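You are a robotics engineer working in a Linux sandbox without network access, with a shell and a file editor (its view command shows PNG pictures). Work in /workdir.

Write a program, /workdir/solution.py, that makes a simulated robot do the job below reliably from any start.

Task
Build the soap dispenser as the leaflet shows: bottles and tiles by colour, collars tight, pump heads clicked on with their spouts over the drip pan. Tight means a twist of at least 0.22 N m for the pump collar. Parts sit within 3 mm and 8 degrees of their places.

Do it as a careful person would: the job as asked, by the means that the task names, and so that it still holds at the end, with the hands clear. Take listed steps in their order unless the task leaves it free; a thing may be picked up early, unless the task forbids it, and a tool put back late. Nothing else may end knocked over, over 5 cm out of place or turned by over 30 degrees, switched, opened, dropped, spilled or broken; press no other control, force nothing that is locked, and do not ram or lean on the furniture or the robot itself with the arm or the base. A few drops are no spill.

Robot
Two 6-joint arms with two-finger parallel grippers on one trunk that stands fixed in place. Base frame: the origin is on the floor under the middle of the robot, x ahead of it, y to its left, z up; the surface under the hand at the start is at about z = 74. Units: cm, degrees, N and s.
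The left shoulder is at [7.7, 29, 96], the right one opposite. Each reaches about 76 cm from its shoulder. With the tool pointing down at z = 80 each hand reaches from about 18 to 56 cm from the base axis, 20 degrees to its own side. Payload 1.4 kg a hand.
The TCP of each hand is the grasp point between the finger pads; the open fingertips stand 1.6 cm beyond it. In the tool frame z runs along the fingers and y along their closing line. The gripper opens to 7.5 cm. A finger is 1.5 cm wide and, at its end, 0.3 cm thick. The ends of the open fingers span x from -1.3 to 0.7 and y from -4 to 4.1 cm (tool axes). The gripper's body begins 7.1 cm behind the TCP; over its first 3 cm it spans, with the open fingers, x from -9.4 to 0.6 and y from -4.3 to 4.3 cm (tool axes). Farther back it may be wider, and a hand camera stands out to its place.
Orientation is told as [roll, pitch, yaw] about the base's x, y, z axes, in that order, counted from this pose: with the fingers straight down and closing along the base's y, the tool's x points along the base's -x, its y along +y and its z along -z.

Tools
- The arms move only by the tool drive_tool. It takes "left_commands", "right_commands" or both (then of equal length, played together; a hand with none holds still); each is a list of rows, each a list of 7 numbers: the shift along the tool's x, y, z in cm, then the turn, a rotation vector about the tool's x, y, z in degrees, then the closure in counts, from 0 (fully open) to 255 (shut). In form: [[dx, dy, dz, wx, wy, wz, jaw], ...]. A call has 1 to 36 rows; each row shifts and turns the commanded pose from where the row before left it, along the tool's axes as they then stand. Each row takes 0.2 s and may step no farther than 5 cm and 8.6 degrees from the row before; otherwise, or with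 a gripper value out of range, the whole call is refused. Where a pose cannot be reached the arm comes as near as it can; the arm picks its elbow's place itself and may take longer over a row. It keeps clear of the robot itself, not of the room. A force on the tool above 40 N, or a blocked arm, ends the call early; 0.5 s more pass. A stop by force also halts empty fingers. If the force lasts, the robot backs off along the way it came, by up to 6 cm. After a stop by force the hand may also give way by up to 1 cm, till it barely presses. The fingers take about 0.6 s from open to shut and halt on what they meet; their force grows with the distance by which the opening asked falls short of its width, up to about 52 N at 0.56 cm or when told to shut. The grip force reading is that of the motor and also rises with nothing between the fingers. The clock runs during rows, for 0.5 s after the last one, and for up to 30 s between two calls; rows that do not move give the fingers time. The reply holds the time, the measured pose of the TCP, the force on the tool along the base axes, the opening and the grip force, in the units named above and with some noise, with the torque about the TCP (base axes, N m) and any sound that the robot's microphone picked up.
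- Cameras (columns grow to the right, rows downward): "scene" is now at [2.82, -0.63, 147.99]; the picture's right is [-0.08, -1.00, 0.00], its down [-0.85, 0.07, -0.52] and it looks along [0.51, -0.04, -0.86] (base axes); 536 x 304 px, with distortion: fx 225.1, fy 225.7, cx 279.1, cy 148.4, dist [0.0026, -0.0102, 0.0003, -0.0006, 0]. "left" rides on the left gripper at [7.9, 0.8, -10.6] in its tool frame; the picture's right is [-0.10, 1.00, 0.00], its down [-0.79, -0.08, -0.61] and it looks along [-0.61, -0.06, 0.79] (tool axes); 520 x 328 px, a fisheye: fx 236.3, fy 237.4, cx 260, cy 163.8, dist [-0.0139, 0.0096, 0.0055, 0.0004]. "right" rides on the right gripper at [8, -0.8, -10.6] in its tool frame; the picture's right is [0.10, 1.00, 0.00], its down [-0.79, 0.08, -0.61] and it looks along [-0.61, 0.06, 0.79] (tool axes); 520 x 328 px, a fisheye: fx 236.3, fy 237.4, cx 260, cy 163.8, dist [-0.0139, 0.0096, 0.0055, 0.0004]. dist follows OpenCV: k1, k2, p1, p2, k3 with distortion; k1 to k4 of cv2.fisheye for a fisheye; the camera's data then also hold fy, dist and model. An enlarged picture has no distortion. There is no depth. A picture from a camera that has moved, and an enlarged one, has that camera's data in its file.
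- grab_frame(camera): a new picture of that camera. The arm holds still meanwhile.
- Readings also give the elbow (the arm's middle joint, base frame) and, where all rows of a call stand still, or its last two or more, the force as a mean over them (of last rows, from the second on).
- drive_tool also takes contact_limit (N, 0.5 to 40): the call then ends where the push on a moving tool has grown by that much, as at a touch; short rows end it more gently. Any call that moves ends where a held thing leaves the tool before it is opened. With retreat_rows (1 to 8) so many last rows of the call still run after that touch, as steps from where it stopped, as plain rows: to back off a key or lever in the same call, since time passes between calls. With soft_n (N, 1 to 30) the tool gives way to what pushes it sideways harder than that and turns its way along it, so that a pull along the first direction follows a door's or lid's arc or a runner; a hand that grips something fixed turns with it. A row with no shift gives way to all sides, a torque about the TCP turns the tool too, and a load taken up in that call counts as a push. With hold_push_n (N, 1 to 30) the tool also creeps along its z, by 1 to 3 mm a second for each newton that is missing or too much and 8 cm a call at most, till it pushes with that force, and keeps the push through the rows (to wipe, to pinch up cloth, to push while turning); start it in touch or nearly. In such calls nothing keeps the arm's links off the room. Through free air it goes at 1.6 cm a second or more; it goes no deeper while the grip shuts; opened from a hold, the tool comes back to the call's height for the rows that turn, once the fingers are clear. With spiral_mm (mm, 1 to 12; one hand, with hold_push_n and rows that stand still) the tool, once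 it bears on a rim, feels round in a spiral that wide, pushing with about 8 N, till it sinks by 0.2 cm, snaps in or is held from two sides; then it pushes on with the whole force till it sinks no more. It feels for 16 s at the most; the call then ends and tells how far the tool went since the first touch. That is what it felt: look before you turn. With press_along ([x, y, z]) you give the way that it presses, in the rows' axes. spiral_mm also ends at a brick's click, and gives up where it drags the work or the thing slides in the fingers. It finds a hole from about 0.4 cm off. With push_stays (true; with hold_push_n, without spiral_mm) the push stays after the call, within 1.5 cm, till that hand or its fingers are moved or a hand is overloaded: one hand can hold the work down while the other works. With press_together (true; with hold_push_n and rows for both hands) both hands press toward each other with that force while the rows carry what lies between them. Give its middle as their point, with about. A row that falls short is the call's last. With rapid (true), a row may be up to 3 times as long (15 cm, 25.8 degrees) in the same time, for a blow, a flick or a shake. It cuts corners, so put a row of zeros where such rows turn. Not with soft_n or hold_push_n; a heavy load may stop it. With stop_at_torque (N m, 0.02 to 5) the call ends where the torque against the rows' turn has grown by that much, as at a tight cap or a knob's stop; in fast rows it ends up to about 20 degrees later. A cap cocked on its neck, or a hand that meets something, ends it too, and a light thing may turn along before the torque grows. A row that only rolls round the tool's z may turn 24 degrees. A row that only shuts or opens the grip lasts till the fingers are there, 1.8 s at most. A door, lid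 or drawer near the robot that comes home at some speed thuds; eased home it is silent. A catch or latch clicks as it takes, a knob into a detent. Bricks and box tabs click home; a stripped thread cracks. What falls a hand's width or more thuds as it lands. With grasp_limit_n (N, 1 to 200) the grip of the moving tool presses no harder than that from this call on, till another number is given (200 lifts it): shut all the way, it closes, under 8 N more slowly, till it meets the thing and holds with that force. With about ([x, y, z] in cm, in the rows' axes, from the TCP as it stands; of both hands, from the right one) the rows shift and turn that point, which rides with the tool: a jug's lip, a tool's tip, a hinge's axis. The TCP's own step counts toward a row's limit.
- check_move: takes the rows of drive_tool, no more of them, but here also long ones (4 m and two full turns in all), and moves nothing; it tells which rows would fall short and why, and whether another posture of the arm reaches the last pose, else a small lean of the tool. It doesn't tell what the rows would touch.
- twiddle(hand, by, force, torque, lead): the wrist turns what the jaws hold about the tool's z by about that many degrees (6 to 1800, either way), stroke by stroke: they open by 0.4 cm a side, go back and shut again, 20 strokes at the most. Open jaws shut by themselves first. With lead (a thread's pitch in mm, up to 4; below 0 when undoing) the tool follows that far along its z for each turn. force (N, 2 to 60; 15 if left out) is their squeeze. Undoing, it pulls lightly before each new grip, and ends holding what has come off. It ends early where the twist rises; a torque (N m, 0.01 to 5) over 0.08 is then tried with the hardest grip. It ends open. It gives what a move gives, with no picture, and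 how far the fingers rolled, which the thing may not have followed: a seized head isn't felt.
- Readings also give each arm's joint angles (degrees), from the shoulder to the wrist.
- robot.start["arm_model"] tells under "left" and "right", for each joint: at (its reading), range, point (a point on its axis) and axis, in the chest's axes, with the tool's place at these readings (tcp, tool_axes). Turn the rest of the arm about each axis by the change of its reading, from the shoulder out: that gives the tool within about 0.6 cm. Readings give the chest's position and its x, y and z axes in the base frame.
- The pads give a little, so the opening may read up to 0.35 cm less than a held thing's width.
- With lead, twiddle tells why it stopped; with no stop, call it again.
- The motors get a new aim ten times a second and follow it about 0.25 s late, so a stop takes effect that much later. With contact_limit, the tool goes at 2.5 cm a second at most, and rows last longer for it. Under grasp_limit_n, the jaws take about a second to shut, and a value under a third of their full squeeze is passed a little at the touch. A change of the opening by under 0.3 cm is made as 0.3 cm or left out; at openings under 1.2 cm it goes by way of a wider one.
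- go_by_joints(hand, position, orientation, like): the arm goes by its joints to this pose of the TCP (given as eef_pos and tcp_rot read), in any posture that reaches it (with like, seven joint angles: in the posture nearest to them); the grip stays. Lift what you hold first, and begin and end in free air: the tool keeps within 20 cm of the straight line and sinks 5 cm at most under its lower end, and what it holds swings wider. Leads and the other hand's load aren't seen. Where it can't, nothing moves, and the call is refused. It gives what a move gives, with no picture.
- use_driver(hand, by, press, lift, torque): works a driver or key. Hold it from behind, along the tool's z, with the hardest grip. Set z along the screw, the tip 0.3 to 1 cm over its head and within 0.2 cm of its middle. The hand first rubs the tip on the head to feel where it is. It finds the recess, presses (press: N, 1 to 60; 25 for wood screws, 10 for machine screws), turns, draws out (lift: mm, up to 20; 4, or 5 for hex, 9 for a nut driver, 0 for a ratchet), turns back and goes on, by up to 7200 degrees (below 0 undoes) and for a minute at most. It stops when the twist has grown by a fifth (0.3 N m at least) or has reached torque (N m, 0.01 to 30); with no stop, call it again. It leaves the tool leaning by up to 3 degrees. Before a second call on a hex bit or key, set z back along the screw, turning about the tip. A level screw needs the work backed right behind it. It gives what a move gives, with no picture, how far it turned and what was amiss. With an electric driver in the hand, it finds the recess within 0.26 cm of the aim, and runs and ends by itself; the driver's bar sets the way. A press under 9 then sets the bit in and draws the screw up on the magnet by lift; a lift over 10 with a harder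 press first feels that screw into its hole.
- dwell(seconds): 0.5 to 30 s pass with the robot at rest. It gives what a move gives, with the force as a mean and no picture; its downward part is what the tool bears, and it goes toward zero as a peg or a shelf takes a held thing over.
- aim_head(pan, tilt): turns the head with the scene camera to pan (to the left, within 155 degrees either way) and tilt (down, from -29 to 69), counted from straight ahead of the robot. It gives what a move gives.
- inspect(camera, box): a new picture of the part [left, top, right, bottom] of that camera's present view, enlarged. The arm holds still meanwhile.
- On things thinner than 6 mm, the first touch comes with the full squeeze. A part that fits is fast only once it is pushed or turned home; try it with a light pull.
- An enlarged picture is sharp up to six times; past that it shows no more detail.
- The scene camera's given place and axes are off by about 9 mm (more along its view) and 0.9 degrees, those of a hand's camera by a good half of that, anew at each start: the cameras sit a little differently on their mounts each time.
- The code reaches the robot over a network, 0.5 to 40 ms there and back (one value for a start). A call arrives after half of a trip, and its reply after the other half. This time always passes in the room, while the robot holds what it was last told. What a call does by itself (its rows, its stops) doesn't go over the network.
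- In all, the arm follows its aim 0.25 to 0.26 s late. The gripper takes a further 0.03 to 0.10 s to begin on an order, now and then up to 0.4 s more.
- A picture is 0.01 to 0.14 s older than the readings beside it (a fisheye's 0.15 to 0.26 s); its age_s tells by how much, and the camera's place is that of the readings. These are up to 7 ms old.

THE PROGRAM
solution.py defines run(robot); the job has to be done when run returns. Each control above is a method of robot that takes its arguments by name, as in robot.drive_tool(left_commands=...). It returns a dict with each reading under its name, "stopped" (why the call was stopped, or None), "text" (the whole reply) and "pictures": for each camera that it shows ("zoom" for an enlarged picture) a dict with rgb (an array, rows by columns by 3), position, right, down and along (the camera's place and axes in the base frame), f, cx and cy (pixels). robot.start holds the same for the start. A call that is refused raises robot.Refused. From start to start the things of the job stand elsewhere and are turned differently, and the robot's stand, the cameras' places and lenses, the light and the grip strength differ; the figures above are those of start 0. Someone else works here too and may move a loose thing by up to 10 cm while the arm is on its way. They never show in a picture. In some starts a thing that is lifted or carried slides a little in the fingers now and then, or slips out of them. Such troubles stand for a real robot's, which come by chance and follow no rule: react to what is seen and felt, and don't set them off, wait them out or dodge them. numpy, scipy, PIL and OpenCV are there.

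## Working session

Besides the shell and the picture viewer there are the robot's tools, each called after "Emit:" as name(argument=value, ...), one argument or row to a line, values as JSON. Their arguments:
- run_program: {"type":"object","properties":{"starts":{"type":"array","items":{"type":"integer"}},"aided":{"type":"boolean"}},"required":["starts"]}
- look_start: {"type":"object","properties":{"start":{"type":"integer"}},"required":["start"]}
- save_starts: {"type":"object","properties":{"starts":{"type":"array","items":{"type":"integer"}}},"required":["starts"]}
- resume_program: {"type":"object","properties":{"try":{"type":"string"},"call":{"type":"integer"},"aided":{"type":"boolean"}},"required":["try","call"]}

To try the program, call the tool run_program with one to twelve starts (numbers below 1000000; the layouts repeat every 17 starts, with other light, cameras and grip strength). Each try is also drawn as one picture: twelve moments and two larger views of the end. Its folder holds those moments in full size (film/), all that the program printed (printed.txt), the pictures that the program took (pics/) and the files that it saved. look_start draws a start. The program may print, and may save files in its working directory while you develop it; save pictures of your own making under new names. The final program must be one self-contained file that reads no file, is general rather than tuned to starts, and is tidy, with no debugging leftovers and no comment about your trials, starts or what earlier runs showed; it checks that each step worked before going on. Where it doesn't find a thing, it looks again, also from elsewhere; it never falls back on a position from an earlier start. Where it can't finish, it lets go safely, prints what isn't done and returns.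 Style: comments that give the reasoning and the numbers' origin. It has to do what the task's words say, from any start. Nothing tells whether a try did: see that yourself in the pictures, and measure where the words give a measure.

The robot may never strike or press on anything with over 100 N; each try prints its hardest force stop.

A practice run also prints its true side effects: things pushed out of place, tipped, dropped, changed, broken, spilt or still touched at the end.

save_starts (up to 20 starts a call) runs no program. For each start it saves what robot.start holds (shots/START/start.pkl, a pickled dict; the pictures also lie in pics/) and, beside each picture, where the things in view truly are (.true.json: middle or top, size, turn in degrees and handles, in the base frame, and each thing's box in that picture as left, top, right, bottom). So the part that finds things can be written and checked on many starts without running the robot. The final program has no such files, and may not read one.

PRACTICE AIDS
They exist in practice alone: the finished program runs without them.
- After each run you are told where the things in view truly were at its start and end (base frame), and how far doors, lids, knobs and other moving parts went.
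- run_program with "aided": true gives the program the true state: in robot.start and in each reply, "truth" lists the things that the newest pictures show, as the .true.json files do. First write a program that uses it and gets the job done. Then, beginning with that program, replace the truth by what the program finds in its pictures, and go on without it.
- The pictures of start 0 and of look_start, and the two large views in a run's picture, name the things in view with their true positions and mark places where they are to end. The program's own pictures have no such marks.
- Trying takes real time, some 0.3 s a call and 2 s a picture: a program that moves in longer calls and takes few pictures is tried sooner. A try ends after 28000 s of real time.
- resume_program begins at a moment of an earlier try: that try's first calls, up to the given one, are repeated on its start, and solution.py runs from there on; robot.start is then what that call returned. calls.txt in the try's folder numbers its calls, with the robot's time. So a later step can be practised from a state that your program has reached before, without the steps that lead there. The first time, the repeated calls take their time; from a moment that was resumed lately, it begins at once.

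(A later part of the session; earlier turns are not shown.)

```bash
cd /workdir && wc -l src/*.py && cat mk.sh && cat src/geo.py && cat src/hand.py
```

```text
   402 src/build.py
    70 src/debug.py
   207 src/find.py
   153 src/geo.py
   264 src/hand.py
   277 src/job.py
   125 src/model.py
    82 src/parts.py
   325 src/vision.py
  1905 total
#!/bin/sh
cd /workdir; cat src/geo.py src/vision.py src/model.py src/parts.py src/find.py src/hand.py src/job.py src/build.py src/debug.py "$@" > solution.py
import itertools
import math

import cv2
import numpy as np
from scipy.spatial import ConvexHull


# ----------------------------------------------------------------------------
# Poses (4 x 4 matrices; cm and degrees) and the arm's joints
# ----------------------------------------------------------------------------

DOWN = np.diag([-1.0, 1.0, -1.0])  # the tool's axes at roll, pitch and yaw 0


def rot(vector):
    """Rotation matrix of a rotation vector."""
    return cv2.Rodrigues(np.radians(np.asarray(vector, float)).reshape(3, 1))[0]


def rotvec(R):
    """Rotation vector of a rotation matrix (or of a stack of them)."""
    w = np.stack([R[..., 2, 1] - R[..., 1, 2], R[..., 0, 2] - R[..., 2, 0], R[..., 1, 0] - R[..., 0, 1]], -1)
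    sine = np.linalg.norm(w, axis=-1) + 1e-12
    return w * (np.degrees(np.arctan2(sine, np.trace(R, axis1=-2, axis2=-1) - 1)) / sine)[..., None]


def rpy(roll, pitch, yaw):
    return rot([0, 0, yaw]) @ rot([0, pitch, 0]) @ rot([roll, 0, 0])


def pose(p=(0, 0, 0), R=None):
    T = np.eye(4)
    T[:3, 3] = p
    if R is not None:
        T[:3, :3] = R
    return T


def twist(delta):
    """The pose of a shift and a rotation vector, given as six numbers."""
    return pose(delta[:3], rot(delta[3:]))


def untwist(T):
    return np.concatenate([T[..., :3, 3], rotvec(T[..., :3, :3])], -1)


def lever(arm):
    """Turns a small motion about one point into the same motion about a point arm farther on."""
    A = np.eye(6)
    A[:3, 3:] = np.radians(np.cross(np.eye(3), arm)).T
    return A


def spin(yaw):
    return pose(R=rot([0, 0, yaw]))


def up(height):
    return pose((0, 0, height))


inv = np.linalg.inv


def apply(T, points):
    return np.asarray(points, float) @ T[:3, :3].T + T[:3, 3]


def tool(p, yaw=0.0, tilt=0.0):
    """A tool pose with a level closing line; tilt swings the fingers from down toward ahead."""
    return pose(p, rpy(0, -tilt, yaw) @ DOWN)


def between(A, B, share):
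    """The pose that share of the way from A to B."""
    return pose(A[:3, 3] + share * (B[:3, 3] - A[:3, 3]),
                A[:3, :3] @ rot(share * rotvec(A[:3, :3].T @ B[:3, :3])))


def apart(A, B):
    """Distance and angle between two poses."""
    return np.linalg.norm(A[:3, 3] - B[:3, 3]), np.linalg.norm(rotvec(A[:3, :3].T @ B[:3, :3]))


def offset(T, goal):
    """The shift and the turn, in the base's axes, by which T misses goal."""
    return np.r_[T[:3, 3] - goal[:3, 3], rotvec(T[:3, :3] @ goal[:3, :3].T)]


def yaw_of(T):
    return math.degrees(math.atan2(T[1, 0] - T[0, 1], T[0, 0] + T[1, 1]))


def lean_of(T):
    return math.degrees(math.acos(min(1.0, T[2, 2])))


class Chain:
    """The six joints of an arm. Every method takes one posture or a stack of them."""
    JOINTS = [0, 1, 3, 4, 5, 6]  # the third of the seven readings is a joint that this arm lacks

    def __init__(self, model, chest):
        at, self.range, point, axis = (np.array(model[key], float)[self.JOINTS]
                                       for key in ('at', 'range', 'point', 'axis'))
        self.at, self.point = at, apply(chest, point)
        self.axis = axis @ chest[:3, :3].T / np.linalg.norm(axis, axis=1)[:, None]
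        self.skew = np.array([np.cross(np.eye(3), a) for a in self.axis])
        u, _, vt = np.linalg.svd(np.array(model['tool_axes'], float).T)
        self.home = chest @ pose(model['tcp'], u @ vt)

    def frames(self, q):
        """The tool's pose, a point on each joint's axis, and those axes."""
        angles = np.radians(q - self.at)[..., None, None]
        turns = np.eye(3) + np.sin(angles) * self.skew + (1 - np.cos(angles)) * (self.skew @ self.skew)
        links = np.zeros((*turns.shape[:-2], 4, 4))
        links[..., :3, :3], links[..., 3, 3] = turns, 1
        links[..., :3, 3] = self.point - (turns @ self.point[..., None])[..., 0]
        for j in range(1, 6):
            links[..., j, :, :] = links[..., j - 1, :, :] @ links[..., j, :, :]
        points, axes = ((links[..., :3, :3] @ v[..., None])[..., 0] for v in (self.point, self.axis))
        return links[..., 5, :, :] @ self.home, points + links[..., :3, 3], axes

    def fk(self, q):
        return self.frames(q)[0]

    def jacobian(self, q):
        """The tool's pose, and its shift and turn (base axes) per degree of each joint."""
        T, points, axes = self.frames(q)
        shifts = np.radians(np.cross(axes, T[..., None, :3, 3] - points))
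        return T, np.concatenate([shifts, axes], -1).swapaxes(-1, -2)

    def ik(self, T, q=None, steps=25):
        """The posture that reaches T (from q, or from a middling one), and by how much it misses."""
        if q is None:
            q = np.broadcast_to([0, 40, 70, 40, 90, 0.0], (*T.shape[:-2], 6)).copy()
            q[..., 0] = -np.degrees(np.arctan2(T[..., 1, 3] - self.point[0, 1], T[..., 0, 3] - self.point[0, 0]))
            yaw = np.degrees(np.arctan2(-T[..., 0, 1], T[..., 1, 1]))
            q[..., 5] = np.clip((q[..., 0] + yaw + 180) % 360 - 180, -110, 110)
        weight = np.array([1, 1, 1, 0.3, 0.3, 0.3])  # a degree counts as 3 mm
        for _ in range(steps):
            F, J = self.jacobian(q)
            e = weight * np.concatenate([T[..., :3, 3] - F[..., :3, 3],
                                         rotvec(T[..., :3, :3] @ F[..., :3, :3].swapaxes(-1, -2))], -1)
            miss = np.linalg.norm(e, axis=-1)
            if miss.max() < 1e-3:
                break
            Jt = J.swapaxes(-1, -2) * weight
            dq = np.linalg.solve(Jt @ Jt.swapaxes(-1, -2) + 2e-4 * np.eye(6), Jt @ e[..., None])[..., 0]
            dq *= np.minimum(1, 20 / (np.abs(dq).max(-1, keepdims=True) + 1e-9))
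            q = np.clip(q + dq, *self.range.T)
        return q, miss


# ----------------------------------------------------------------------------
# One arm with its gripper and camera
# ----------------------------------------------------------------------------

class Trouble(Exception):
    """A step did not go as meant."""


class Slipped(Trouble):
    """A part has left the fingers."""


# The readings miss the hand's true pose by up to a centimetre and several degrees. A Kalman filter
# learns the causes from what the hand's camera sees. Its state, six numbers each: the joints' zero
# errors, their sag under the arm's weight, half their play, a rest that changes from place to place
# (all in degrees), and the pose of the arm's foot in the frame in which the kit was first seen.
ZERO, SAG, PLAY, REST, FOOT = (slice(6 * k, 6 * k + 6) for k in range(5))
USUAL_ERRORS = np.r_[np.zeros(6), 0, -0.3, -0.3, -1.1, -2.6, 0, 0.2, 0.12, 0.12, 0.12, 0.22, 0.38, np.zeros(12)]
REST_SPREAD = np.array([0.17, 0.17, 0.22, 0.35, 0.35, 0.4])
ERROR_SPREAD = np.r_[0.8, 0.8, 1.2, 2.2, 2.5, 3.2, 0.01, 1, 1, 0.6, 1.3, 0.01,
                     0.1, 0.08, 0.08, 0.08, 0.12, 0.2, REST_SPREAD, 1.1, 1.2, 0.4, 0.2, 0.2, 0.8]
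FULL_OPENING = 7.5


def counts(opening):
    return int(round(255 * (1 - min(opening / FULL_OPENING, 1))))


class Hand:
    def __init__(self, robot, name):
        start = robot.start
        self.robot, self.name, self.side = robot, name, 1 if name == 'left' else -1
        self.chain = Chain(start['arm_model'][name],
                           pose(start['chest position'], np.array(start['chest axes']).T))
        self.errors, self.cov = USUAL_ERRORS.copy(), spread(ERROR_SPREAD)
        self.motors = np.array(start[name + '_joint angles'], float)[Chain.JOINTS]
        self.slack = np.zeros(6)  # where each joint stands in its play, from -1 to 1
        self.jaw, self.heard = 0, ''
        # While it holds a part: that part, its pose in the tool's frame as gripped and as last
        # seen, and the opening that it was gripped at.
        self.held = self.grip = self.hold = self.gripped = None
        self.take(start)
        self.aim, self.lead = self.motors, self.slack  # the same two, as last commanded
        self.mount = inv(self.reading) @ View(start['pictures'][name]).T

    # -- where the hand is

    def take(self, reply, by_way_of=()):
        """Takes in the readings after a move that went through the given motor angles."""
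        self.reply = reply
        self.reading = pose(reply[self.name + '_eef_pos'], rpy(*reply[self.name + '_tcp_rot']) @ DOWN)
        self.width = reply[self.name + '_width']
        self.force = np.array(reply.get(self.name + '_mean force', reply[self.name + '_contact_force']))
        self.torque = np.array(reply[self.name + '_moment'])
        self.heard += str(reply.get('heard', ''))
        before = self.motors
        now = self.chain.ik(self.reading, np.array(reply[self.name + '_joint angles'], float)[Chain.JOINTS])[0]
        for q in (*by_way_of, now):
            self.slack = np.clip(self.slack + (q - self.motors) / self.play, -1, 1)
            self.motors = q
        # The rest fades over some 25 degrees of joint travel; a little of it is new at each move.
        fade = np.ones(len(self.errors))
        fade[REST] = math.exp(-0.015 - np.linalg.norm(now - before) / 25)
        self.errors *= fade
        self.cov = self.cov * np.outer(fade, fade) + np.diag((1 - fade ** 2) * ERROR_SPREAD ** 2)

    @property
    def play(self):
        return np.maximum(self.errors[PLAY], 0.02)

    def levers(self, q):
        """The leverage of the hand's weight on each joint, as a share of the most it can be."""
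        T, points, axes = self.chain.frames(q)
        weight = (T @ [-4.4, 0, -12, 1])[..., None, :3]
        weight = weight + np.array([0.5, 0.5, 0.5, 0, 0, 0])[:, None] * (points[..., 3:4, :] - weight)
        return np.cross(axes, weight - points)[..., 2] / [30, 30, 25, 10, 10, 5]

    def bias(self, q):
        return self.errors[ZERO] + self.errors[REST] + self.errors[SAG] * self.levers(q)

    @property
    def joints(self):
        """The joints' true angles."""
        return self.motors + self.bias(self.motors) - self.play * self.slack

    @property
    def aimed(self):
        """The joints' true angles if they followed their command exactly."""
        return self.aim + self.bias(self.aim) - self.play * self.lead

    def poses(self, joints):
        return twist(self.errors[FOOT]) @ self.chain.fk(joints)

    @property
    def pose(self):
        return self.poses(self.joints)

    def solve(self, T, near=None):
        """Joint angles for true poses, and how much room they leave (below 0: out of reach).

        Room is the least distance from a joint's stop. The elbow is straight at about 14 degrees,
        where the hand cannot be steered outward; it counts as stopped at 22, and at 146, past
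        which the robot refuses to fold it."""
        q, miss = self.chain.ik(inv(twist(self.errors[FOOT])) @ T, near)
        motors = q - self.bias(q)
        low, high = self.chain.range.T.copy()
        low[2], high[2] = 22, 146
        return q, np.where(miss < 0.02, np.minimum(motors - low, high - motors).min(-1), -1 - miss)

    def points(self, width):
        """Points all over the hand at that opening (tool frame), to keep off other things."""
        return np.vstack([finger_skin(width), BODY_SKIN, apply(self.mount, CAMERA.points)])

    def bodies(self, T):
        """The gripper as bodies, for the tool at T."""
        return [(finger, T @ pose((0, side * self.width / 2, 0))) for side, finger in zip((1, -1), FINGERS)
                ] + [(PALM, T)]

    # -- moving

    def drive(self, path, still=1, trim=0.0, **options):
        """Drives through the true joint angles of path, a row each, then stands for some rows.

        Each joint is led across its play where it turns round. The robot makes up for most of
        its last miss by itself; trim is a further share of it, for moves in free air."""
        for first in range(0, max(len(path), 1), 30):
            stretch = path[first:first + 30]
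            joints, slack, motors = self.aimed, self.lead, []
            origin = self.aim + trim * np.clip(self.motors - self.aim, -0.6, 0.6) * (len(stretch) > 0)
            for q in stretch:
                moves = np.abs(q - joints) > np.where((q - joints) * slack > 0, 0, 0.04)
                joints, slack = np.where(moves, q, joints), np.where(moves, np.sign(q - joints), slack)
                motors.append(joints - self.bias(joints - self.errors[ZERO]) + self.play * slack)
            stations = self.chain.fk(np.array([origin, *motors]))
            steps = [*untwist(inv(stations[:-1]) @ stations[1:])]
            steps += [np.zeros(6)] * (still if first + 30 >= len(path) else 0)
            try:
                reply = self.robot.drive_tool(**{self.name + '_commands': [
                    [*map(float, step), self.jaw] for step in steps]}, **options)
            except self.robot.Refused as why:
                raise Trouble(f'a move was refused ({why})')
            whole = not reply['stopped'] and not any('as far as the arm can' in key for key in reply)
            self.take(reply, motors[:-1] if whole else ())
            self.aim, self.lead = ([origin, *motors][-1], slack) if whole else (self.motors, self.slack)
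            trace(self, stations[-1], len(steps), options)  #DBG
            if self.held and self.width < 0.45 * self.gripped:
                raise Slipped(f'the {self.held.name} slipped out of the fingers')
            if not whole:
                return False
        return True

    def line(self, T, pace=2.5):
        """Joint angles along the straight way to T, about pace cm or twice as many degrees apart."""
        start = self.poses(self.aimed)
        distance, angle = apart(start, T)
        count = max(1, math.ceil(max(distance, angle / 2) / pace))
        path, room = self.solve(np.array([between(start, T, k / count) for k in range(1, count + 1)]),
                                np.tile(self.joints, (count, 1)))
        if room.min() < -1.5:
            raise Trouble('a pose is out of reach')
        return path

    def move(self, T, pace=2.5, **options):
        return self.drive(self.line(T, pace), **options)

    def lift(self, height, pace=1.0, still=2, **options):
        """Moves straight up (or down) from where the hand is aimed."""
        return self.move(up(height) @ self.poses(self.aimed), pace, still=still, **options)

    def turn(self, T, angle, sink=0.0, **options):
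        """Turns about the upright through the tool's pads at T by angle, and ends sink lower than T."""
        axis = pose(apply(T, PAD))
        start = self.poses(self.aimed)
        first, drop = yaw_of(start @ inv(T)), (T - start)[2, 3]
        first += 360 * round((angle - first) / 360)
        shares = np.linspace(0, 1, int(abs(angle - first) / 7) + 2)[1:]
        poses = [up(-drop - min(4 * share, 1) * (sink - drop)) @ axis @ spin(first + share * (angle - first)) @ inv(axis) @ T
                 for share in shares]
        path = [self.joints]
        for goal in poses:
            path.append(self.solve(goal, path[-1])[0])
        return self.drive(path[1:], **options)

    def approach(self, T):
        """Comes down to T from 1.2 cm above with a run-up in every joint, so that friction and
        play always stand the same way, and as they will on the way farther down."""
        path = self.line(up(1.2) @ T)
        down = self.solve(np.array([up(h) @ T for h in (1.2, 0.7, 0.3, 0)]), np.tile(path[-1], (4, 1)))[0]
        travel = down[0] - down[-1]
        run_up = np.maximum([0.6, 0.6, 0.6, 0.8, 1.0, 1.5] - np.abs(travel), 0) * np.where(travel > -0.02, 1, -1)
        if not self.drive([*path[:-1], *(down + np.outer([1, 0.5, 0.15, 0], run_up))], still=2, trim=0.15):
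            raise Trouble('the arm was stopped: ' + str(self.reply['stopped']))

    def set_jaws(self, opening, **options):
        self.jaw = counts(opening)
        self.drive([], still=2, **options)

    # -- looking

    def look(self, at=None, size=0.0):
        """A picture, and an enlarged one of the ball of that size round the point at."""
        T = self.pose @ self.mount
        views = [View(self.robot.grab_frame(camera=self.name)['pictures'][self.name], T)]
        if at is not None:
            middle = views[0].project(at)
            half = np.clip(views[0].focal[0] * size / np.linalg.norm(at - T[:3, 3]), 45, 130)
            low = np.clip(middle - half, 0, views[0].size - 2 * half)
            box = [*map(float, low), *map(float, low + 2 * half)]
            views.append(View(self.robot.inspect(camera=self.name, box=box)['pictures']['zoom'], T))
        return views

    def calibrate(self):
        """Finds where the camera sits on the hand from the fingers' outlines at two openings."""
        views, bodies = [], []
        for opening in (2.0, 6.0):
            self.set_jaws(opening)
            self.drive([], still=2)
            views.append(self.look(apply(self.pose, (0, 0, -1)), 4.4)[1])
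            bodies.append(self.bodies(np.eye(4)))
        # The task gives the camera's error as some 5 mm and half a degree.
        cov = spread([0.5, 0.5, 0.5, 0.35, 0.35, 0.35])
        for view, fingers in [*zip(views, bodies)]:
            view.T = self.mount
            fit = Fit([view], fingers, [], self.mount, cov)
            note('calibrate', self.name, fit.delta, fit.support, fit=fit)  #DBG
            if fit.support > 0.5:
                self.mount, cov = inv(fit.motion) @ self.mount, fit.cov + spread([0.01] * 6)

    def effects(self):
        """How each of the errors shifts and turns the tool (base axes)."""
        T, J = self.chain.jacobian(self.joints)
        return np.hstack([J, J * self.levers(self.motors), -J * self.slack, J, lever(T[:3, 3])])

    def doubt(self, point):
        """The covariance of the hand's pose, as a motion about that point."""
        H = lever(point - self.pose[:3, 3]) @ self.effects()
        return H @ self.cov @ H.T

    def locate(self, views, known, others, learn=True):
        """Finds the tool's true pose from the known bodies in the views, and sets the views right.

        Under a load the arm gives in ways that say nothing of its errors: then learn is False."""
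        T, H = self.pose, self.effects()
        for more in (0 if learn else 2, 12):  # a second try allows for a larger error
            cov = self.cov.copy()
            cov[REST, REST] += more * spread(REST_SPREAD)
            prior = H @ cov @ H.T + spread([0.01] * 3 + [0.04] * 3)
            fit = self.sight = Fit(views, known, others, pose(T[:3, 3]), prior)
            note('locate', self.name, -fit.delta, 'sd', np.sqrt(np.diag(prior))[:3], np.sqrt(np.diag(fit.cov))[:3], round(fit.support, 2), fit.count, fit=fit)  #DBG
            if fit.support > 0.6:
                break
        if fit.support < 0.45 or fit.count < 25:
            return None
        T = inv(fit.motion) @ T
        if learn:
            gain = cov @ H.T @ inv(prior)
            self.errors -= gain @ fit.delta
            self.cov = cov - gain @ (prior - fit.cov) @ gain.T
            self.errors[FOOT] = untwist(T @ inv(self.chain.fk(self.joints)))  # what the linear step left
        for view in views:
            view.T = T @ self.mount
        return T
```

```bash
cd /workdir && cat src/build.py
```

```text
# ----------------------------------------------------------------------------
# The job
# ----------------------------------------------------------------------------

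# Heights over the top of a bottle's neck, as felt and seen: the collar's underside where its thread
# begins and when it is home, and the underside of a head that has clicked on.
COLLAR_LOOSE, COLLAR_HOME, HEAD_HOME = -0.8, -1.5, 2.05
THREAD_PITCH = 0.25
# The task asks for 0.22 N m. The joints' friction blurs the reading by about 0.1, and the pads
# slip on the collar at 0.6 and more, without harm to the thread.
TIGHT = 0.38


class Seat:
    """The place of a part in the finished dispenser."""

    def __init__(self, kind, colour, T):
        self.kind, self.colour, self.T = kind, colour, T
        self.name = f'{colour} {kind.name}' if colour else kind.name
        self.part, self.done = None, False

    def suits(self, part):
        return part.kind is self.kind and part.colour in (None, self.colour) and not part.built


class Job(Workplace):
    def __init__(self, robot):
        super().__init__(robot)
        self.seats = []

    def prepare(self):
        self.find_kit()
        neck = BASE_TOP + BOTTLE_TOP
        for kind, x, z in ((TILES, SLOT_X, BASE_TOP), (PANS, PAN_X, BASE_TOP), (BOTTLES, 0, BASE_TOP),
                           (YOKES, 0, BASE_TOP + SHOULDER), (INSERTS, 0, neck), (COLLARS, 0, neck + COLLAR_LOOSE),
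                           (HEADS, 0, neck + HEAD_HOME)):  # the leaflet's order
            for colour, y in [(None, 0)] if kind in (PANS, YOKES) else zip(self.order, SOCKET_Y):
                self.seats.append(Seat(kind, colour, self.kit @ pose((x, y, z))))
        for hand in self.hands[::-1]:
            self.take_bearings(hand)
        # What is tall has to be known before the hands go down between the things.
        self.search_by_hand(lambda: all(p.T is not None for p in self.parts if p.kind in (BOTTLES, INSERTS)))

    def build(self):
        for kind in dict.fromkeys(seat.kind for seat in self.seats if not seat.done):
            if kind is BOTTLES:
                self.make_room()
            # A bottle that lies or leans comes last, when there is room round it.
            for seat in sorted((s for s in self.seats if s.kind is kind and not s.done), key=lambda s: any(
                    s.suits(p) and p.colour and (p.T is None or lean_of(p.T) > 8) for p in self.parts)):
                for attempt in range(8):
                    checkpoint(self, seat.name)  #DBG
                    try:
                        self.fill(seat)
                        break
                    except Trouble as why:
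                        print(f'{seat.name}: {why}')
                        note('TROUBLE', seat.name, why)  #DBG
                        self.recover()
                else:
                    return

    def make_room(self):
        """Moves those small parts into the open that the rising dispenser would shut in."""
        coming = [(s.kind.shapes[s.colour if s.kind is BOTTLES else None], s.T) for s in self.seats
                  if s.kind in (BOTTLES, YOKES, INSERTS, COLLARS)]

        def effort(part, T):
            return min((self.rate_grasps(hand, part, T, self.bodies(part) + coming) + part.kind.reluctance).min()
                       for hand in self.hands)

        for part in self.parts:
            if part.kind in (COLLARS, HEADS) and part.T is not None and effort(part, part.T) > 8:
                plans = [self.plan(part, *place) for place in self.free_places(part, 30) if effort(part, place[0]) < 3]
                note('ROOM', part.name, part.T[:3, 3], effort(part, part.T), [p and round(p.cost) for p in plans])  #DBG
                if any(plans):
                    plan = min(filter(None, plans), key=lambda plan: plan.cost)
                    plan.final = False
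                    try:
                        self.pick(part, plan)
                        self.put(plan)
                    except Trouble as why:
                        print(f'{part.name}: {why}')
                        self.recover()

    def fill(self, seat):
        """Brings a part to the seat and fastens it."""
        for _ in range(5):
            if seat.part is None:
                part, plan = self.choose(seat)
                note('=====', seat.name, plan.hand.name, 'final', plan.final, 'tilts', tilt_of(part.T @ plan.grasp), tilt_of(plan.goal @ plan.grasp), 'cost', plan.cost, plan.goal[:3, 3])  #DBG
                self.pick(part, plan)
                self.put(plan)
                if plan.final:
                    seat.part, part.built = part, True
        if seat.part is None:
            raise Trouble('it was set down again and again on its way')
        if seat.kind is COLLARS:
            self.tighten(seat)
        if seat.kind is HEADS:
            self.straighten(seat)
        seat.done = True

    def choose(self, seat):
        """The part for the seat that is easiest to bring there, and the plan for it."""
        parts = [p for p in self.parts if seat.suits(p)]
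        if all(p.T is None for p in parts) or any(p.T is None and p.last is not None for p in parts):
            self.search(lambda: any(p.T is not None for p in parts))
        parts = [p for p in parts if p.T is not None]
        if not parts:
            raise Trouble('it is nowhere to be seen')
        best = None
        for count in (0, 30, 90, 250):
            for part in parts:
                if part.kind is INSERTS:  # it cannot stand, but it can wait in another bottle
                    stops = [(s.T, INSERTS.entry) for s in self.seats if count and s.kind is INSERTS and s is not seat
                             and not any(p.T is not None and apart(p.T, s.T)[0] < 1 for p in self.parts if p.kind is INSERTS)]
                else:
                    stops = []
                plan = self.plan(part, seat.T, part.kind.entry, stops + self.free_places(part, count))
                if plan and (best is None or plan.cost < best[1].cost):
                    best = part, plan
            if best and (count or best[1].cost < 18):
                return best
        raise Trouble('no hand can take it there')

    def recover(self):
        """Empties the hands and gets them clear, so that a step can begin anew."""
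        for hand in self.hands:
            part = hand.held
            try:
                if part and hand.width > 0.45 * hand.gripped:
                    self.put(self.way_back, tries=1)
            except Trouble as why:
                print(f'{part.name}: {why}')
            if hand.held:
                part.last, part.T, part.fallen = hand.pose @ hand.hold, None, True
                hand.held = None
            if hand.jaw > counts(hand.width):
                hand.set_jaws(hand.width + 1)
            try:
                hand.lift(max(0.0, min(4, TABLE_TOP + 22 - hand.pose[2, 3])))
            except Trouble:
                pass

    # -- taking and placing

    def pick(self, part, plan):
        self.grip(part, plan)
        if not plan.hand.lift(part.draw + 2):
            raise Trouble(f'the {part.name} does not come free')

    def grip(self, part, plan):
        hand = plan.hand
        self.use(hand)
        hand.jaw = counts(plan.width + 1.6)
        self.travel(hand, up(4) @ part.T @ plan.grasp)
        loose = (0.3, 2, 2) if part.fallen or part.kind is INSERTS else leeway(self.kit, part.solids, part.T)
        spreads = [0.5, 0.5, *loose, 4], [1.2, 1.2, *loose, 12]
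        for n in range(4):
            if not self.measure(hand, part, *spreads):
                part.last, part.T = part.T, None
                raise Trouble(f'the {part.name} is not where it was')
            miss = apply(hand.pose, PAD) - apply(part.T @ plan.grasp, PAD)
            note('pick miss', miss, apart(hand.pose, part.T @ plan.grasp)[1])  #DBG
            if np.linalg.norm(miss) < 0.15 + 0.05 * n and apart(hand.pose, part.T @ plan.grasp)[1] < 1.5 + n:
                break
            # The fingers only go down round the part from right above it.
            hand.approach(up(3 * (np.linalg.norm(miss[:2]) > 1)) @ part.T @ plan.grasp)
            spreads = [0.12, 0.12, *np.add(loose, (0.08, 0, 0)) / (1.5, 3, 3), 1.5], [0.5, 0.5, *loose, 5]
        else:
            raise Trouble(f'the hand does not settle at the {part.name}')
        hold = inv(hand.pose) @ part.T
        hold[1, 3] -= apply(hold, apply(plan.grasp, PAD))[1]  # the fingers centre what they take
        hand.set_jaws(0, grasp_limit_n=part.kind.squeeze)
        if not plan.width - 0.45 < hand.width < plan.width + 0.3:
            raise Trouble(f'the fingers shut to {hand.width} cm on the {part.name}')
        self.way_back = Plan(hand, plan.grasp, plan.width, part.T, part.draw - 0.5, False, 0)
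        hand.held, hand.hold, hand.grip, hand.gripped = part, hold, hold, hand.width

    def check_hold(self, hand, learn=True, margin=0.2):
        """Looks at the held part and what is round it; gives the part's pose in the room.

        One view fixes a small part's turn less well than its pose before the grip did, so that
        pose counts unless the part fits better by margin after a slide between the pads."""
        part = hand.held
        views = self.survey(hand, apply(hand.pose @ hand.hold, part.middle), part.size, learn)
        T = views[0].T @ inv(hand.mount)
        roll = np.r_[0, 0, 0, hand.grip[:3, 2]]  # what is round can also roll between the pads
        firm, slid = (self.fit(hand, part, views, T @ hand.grip, T @ pose(PAD), spread(s) + np.outer(roll, roll) * a ** 2)
                      for s, a in (([0.07, 0.04, 0.07, 0.4, 0.6, 0.4], 1), ([0.5, 0.06, 0.6, 1, 8, 1], 6)))
        if slid.support > 0.5 and slid.score > firm.score + margin:
            note('SLID', slid.delta)  #DBG
            hand.grip = hand.hold = inv(T) @ slid.motion @ T @ hand.grip
        elif firm.support > 0.42:
            hand.hold = inv(T) @ firm.motion @ T @ hand.grip
        part.T = T @ hand.hold
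        return part.T

    def align(self, hand, goal, within, margin):
        """Brings the held part to goal by sight; gives what it misses by."""
        for n in range(5):
            hand.approach(goal @ inv(hand.hold))
            miss = offset(self.check_hold(hand, margin=margin), goal)
            note('align', miss)  #DBG
            reach = np.linalg.norm(miss[:2]) + 0.5 * abs(np.radians(miss[5])) * hand.held.keyed
            if reach < within + 0.015 * n and np.abs(miss[3:5]).max() < 1 + 0.2 * n:
                break
        return miss

    def put(self, plan, tries=4):
        """Sets the held part into its place, lets go and sees that it sits."""
        hand, goal = plan.hand, plan.goal
        part = hand.held
        self.travel(hand, up(plan.entry + 2) @ goal @ inv(hand.hold))
        self.check_hold(hand)
        for attempt in range(tries):
            miss = self.align(hand, up(plan.entry + 0.4) @ goal, 0.06 if plan.entry > 0.3 else 0.3, (0.2, 0.04)[attempt % 2])
            told(self, hand, goal)  #DBG
            depth = plan.entry + 0.4 + miss[2]
            if part.kind is HEADS and plan.final:
                if self.click(hand, goal, depth):
                    break
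            elif self.lower(hand, goal, depth):
                break
            note('BLOCKED', attempt)  #DBG
            told(self, hand, goal)  #DBG
            if attempt + 1 == tries and not plan.final:
                break
            hand.lift(plan.entry + 1 - offset(hand.pose @ hand.hold, goal)[2])
        else:
            raise Trouble('it does not go in')
        self.release(hand, plan.width)
        part.T = goal
        if part.kind is HEADS and plan.final:
            return
        found = self.measure(hand, part, [0.1, 0.1, 0.15, 1, 1, 1.5], [0.5, 0.5, 0.7, 6, 6, 8])
        miss = offset(part.T, goal)
        note('RESULT', part.name, found, miss)  #DBG
        told(self, hand, goal)  #DBG
        if not found:
            part.last, part.T, part.fallen = goal, None, True
            raise Trouble('it is not to be seen where it was put')
        if plan.final:
            # The task allows 3 mm and 8 degrees; a part that has gone home is well within that.
            if np.linalg.norm(miss[:2]) > 0.3 or miss[2] > 0.25 or np.linalg.norm(miss[3:5]) > 4 or abs(miss[5]) > 5 and part.kind.turns is not ROUND:
                raise Trouble('it does not sit right')
            part.T = goal

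    def lower(self, hand, goal, depth):
        """Lowers the held part by depth and a little more; tells whether it got there."""
        # The arm gives by 1 cm for about 14 N, and friction makes a few N of its own.
        hand.lift(-depth - 0.25, 0.4, still=3, **(dict(contact_limit=12) if depth > 1.5 else {}))
        felt = offset(hand.pose @ hand.hold, goal)
        seen = offset(self.check_hold(hand, learn=False), goal)
        note('felt', felt, 'seen', seen)  #DBG
        return (felt[2] + seen[2]) / 2 < 0.22 and np.linalg.norm(seen[3:5]) < 5

    def click(self, hand, goal, depth):
        """Presses the held head onto its stem until it snaps; tells whether it did."""
        hand.heard, before = '', hand.force[2]
        for step in (depth + 0.5, *[0.3] * 9):
            hand.lift(-step, 0.3, still=2)
            snapped = 'snap' in hand.heard or 'click' in hand.heard
            push, height = hand.force[2] - before, offset(hand.pose @ hand.hold, goal)[2]
            note('click', push, height, snapped)  #DBG
            # It takes 25 N at the most. On top of its stem, it stays a centimetre too high.
            if snapped or push > 30 or push > 20 and height > 0.75:
                break
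        # The arm is eased again: pulling would lift the bottle, and pushing would make it jump.
        hand.lift(max(0.0, (hand.pose - hand.poses(hand.aimed))[2, 3] - 0.2), 0.4)
        return snapped or push > 30 and height < 0.15

    def release(self, hand, width):
        hand.held = None
        hand.set_jaws(width + 0.8)
        hand.lift(4)

    def straighten(self, seat):
        """Sees that the head's spout points over the pan, and turns it there if it does not."""
        part = seat.part
        hand = min(self.hands, key=lambda hand: apart(hand.pose, seat.T)[0])
        for _ in range(4):
            part.built = False  # it is not a landmark while it is in doubt
            found = self.measure(hand, part, [0.06, 0.06, 0.1, 1.2, 1.2, 8], [0.1, 0.1, 0.5, 2, 2, 15])
            miss = offset(part.T, seat.T)
            note('RESULT head', found, miss)  #DBG
            told(self, hand, seat.T)  #DBG
            if not found or miss[2] > 0.5:
                seat.part, part.last, part.T, part.fallen = None, part.T, part.T if found else None, True
                raise Trouble('it has not clicked on')
            if abs(miss[5]) < 4:
                break
            part.T = seat.T @ spin(miss[5])
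            plan = self.plan(part, seat.T, 0)
            if plan is None:
                break
            hand = plan.hand
            self.grip(part, plan)
            hand.turn(hand.poses(hand.aimed), -offset(part.T, seat.T)[5], still=3, stop_at_torque=0.3)
            self.release(hand, plan.width)
        part.T, part.built = seat.T, True
        if abs(miss[5]) > 7:
            raise Trouble('its spout does not point over the pan')

    # -- the collars

    def strokes(self, seat):
        """The hand, its pose on the collar and the yaws from there through which it can best turn it."""
        best, yaws = None, np.arange(-130, 131, 10)
        for hand, tilt in itertools.product(self.hands, (0, 10, 20, 28, 35, 42, 48, 54)):
            grip = seat.T[:3, 3] + (0, 0, 1.45 + COLLAR_HOME - COLLAR_LOOSE)
            poses = np.array([tool(grip, yaw, tilt) @ pose(-PAD) for yaw in yaws])
            costs = self.rate(hand, poses, 4.3, 4, self.bodies(seat.part))
            for first, steps in itertools.product(range(len(yaws)), range(3, 13)):
                if first + steps < len(yaws):
                    cost = costs[first:first + steps + 1].max() + 60 / steps + (apart(hand.pose, poses[first])[0] > 15)
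                    if np.isfinite(cost) and (best is None or cost < best[0]):
                        best = cost, hand, poses[first + steps // 2], -10 * (steps // 2), 10 * (steps - steps // 2)
        if best is None:
            raise Trouble('no hand can turn it')
        note('STROKES', best[0], best[1].name, tilt_of(best[2]), yaw_of(best[2] @ pose(R=DOWN)), best[3:])  #DBG
        return best[1:]

    def tighten(self, seat):
        """Screws the collar down clockwise, stroke by stroke, until it is tight."""
        part = seat.part
        hand, T, end, start = self.strokes(seat)
        self.use(hand)
        hand.jaw = counts(4.2)
        self.travel(hand, up(4) @ T)
        part.built = False  # it is not a landmark while it moves
        if not self.measure(hand, part, [0.05, 0.05, 0.3, 1, 1, 0.1], [0.2, 0.2, 0.6, 5, 5, 0.1]):
            seat.part, part.last, part.T, part.fallen = None, part.T, None, True
            raise Trouble('the collar is not on its bottle')
        # How far it stands above its home; the hand goes down with it.
        above = np.clip(part.T[2, 3] - seat.T[2, 3] + COLLAR_LOOSE - COLLAR_HOME, 0, COLLAR_LOOSE - COLLAR_HOME)
        hand.approach(up(above) @ T)
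        for angle in (end, start):  # a look at either end teaches the arm's errors along the stroke
            hand.turn(T, angle, -above, still=2)
            self.survey(hand, apply(part.T, part.middle), part.size)
        turned, friction, tight = 0, [], False
        while not tight and turned < 2200:
            hand.turn(T, start, -above, still=0)
            hand.set_jaws(0, grasp_limit_n=200 if above < 0.2 else 35)
            if not 2.9 < hand.width < 3.6:
                raise Trouble(f'the fingers shut to {hand.width} cm on the collar')
            # 2.5 mm of lead press the thread together with 3 or 4 N, and keep the bottle down.
            whole = hand.turn(T, end, 0.25 - above, still=2, stop_at_torque=0.15)
            angle = yaw_of(hand.pose @ inv(T))
            turned += start - angle
            above = max(0.0, above - THREAD_PITCH * (start - angle) / 360)
            if whole:
                friction.append(hand.torque[2])
            elif angle - end > 22:
                tight = self.pull_tight(hand, T, angle, np.median(friction or [0.05]))
            note('stroke', turned, above, whole, hand.torque, tight)  #DBG
            hand.set_jaws(4.2)
        hand.lift(4)
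        part.T = up(COLLAR_HOME - COLLAR_LOOSE) @ seat.T
        home = part.T
        found = self.measure(hand, part, [0.05, 0.05, 0.3, 1, 1, 0.1], [0.2, 0.2, 0.6, 5, 5, 0.1])
        note('RESULT collar', found, offset(part.T, home), turned)  #DBG
        told(self, hand, home)  #DBG
        if not tight or found and offset(part.T, home)[2] > 0.3:
            raise Trouble('the collar does not come tight')
        part.T, part.built = home, True

    def pull_tight(self, hand, T, angle, friction):
        """Turns on in small steps, each of which adds about 0.1 N m once the collar is home."""
        hand.set_jaws(0, grasp_limit_n=200)
        sink, most = (T - hand.poses(hand.aimed))[2, 3] + 0.1, 0
        for _ in range(8):
            angle -= 2.5
            hand.turn(T, angle, sink, still=3)
            most = max(most, hand.torque[2] - friction)
            if most > TIGHT:
                break
        hand.turn(T, angle + 2.5, sink, still=2)  # unwinds the arm, so that it does not spring when the fingers open
        return most > TIGHT - 0.06

    def finish(self):
        """Gets the hands clear and says what is left."""
        try:
            self.park(*self.hands)
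        except Trouble as why:
            print(why)
        left = [seat.name for seat in self.seats if not seat.done]
        print('The dispenser is built.' if self.seats and not left else 'Not done: ' + (', '.join(left) or 'everything'))


def run(robot):
    robot = Counted(robot)  #DBG
    job = Job(robot)
    try:
        job.prepare()
        job.build()
    except Trouble as why:
        print(why)
    job.finish()
```

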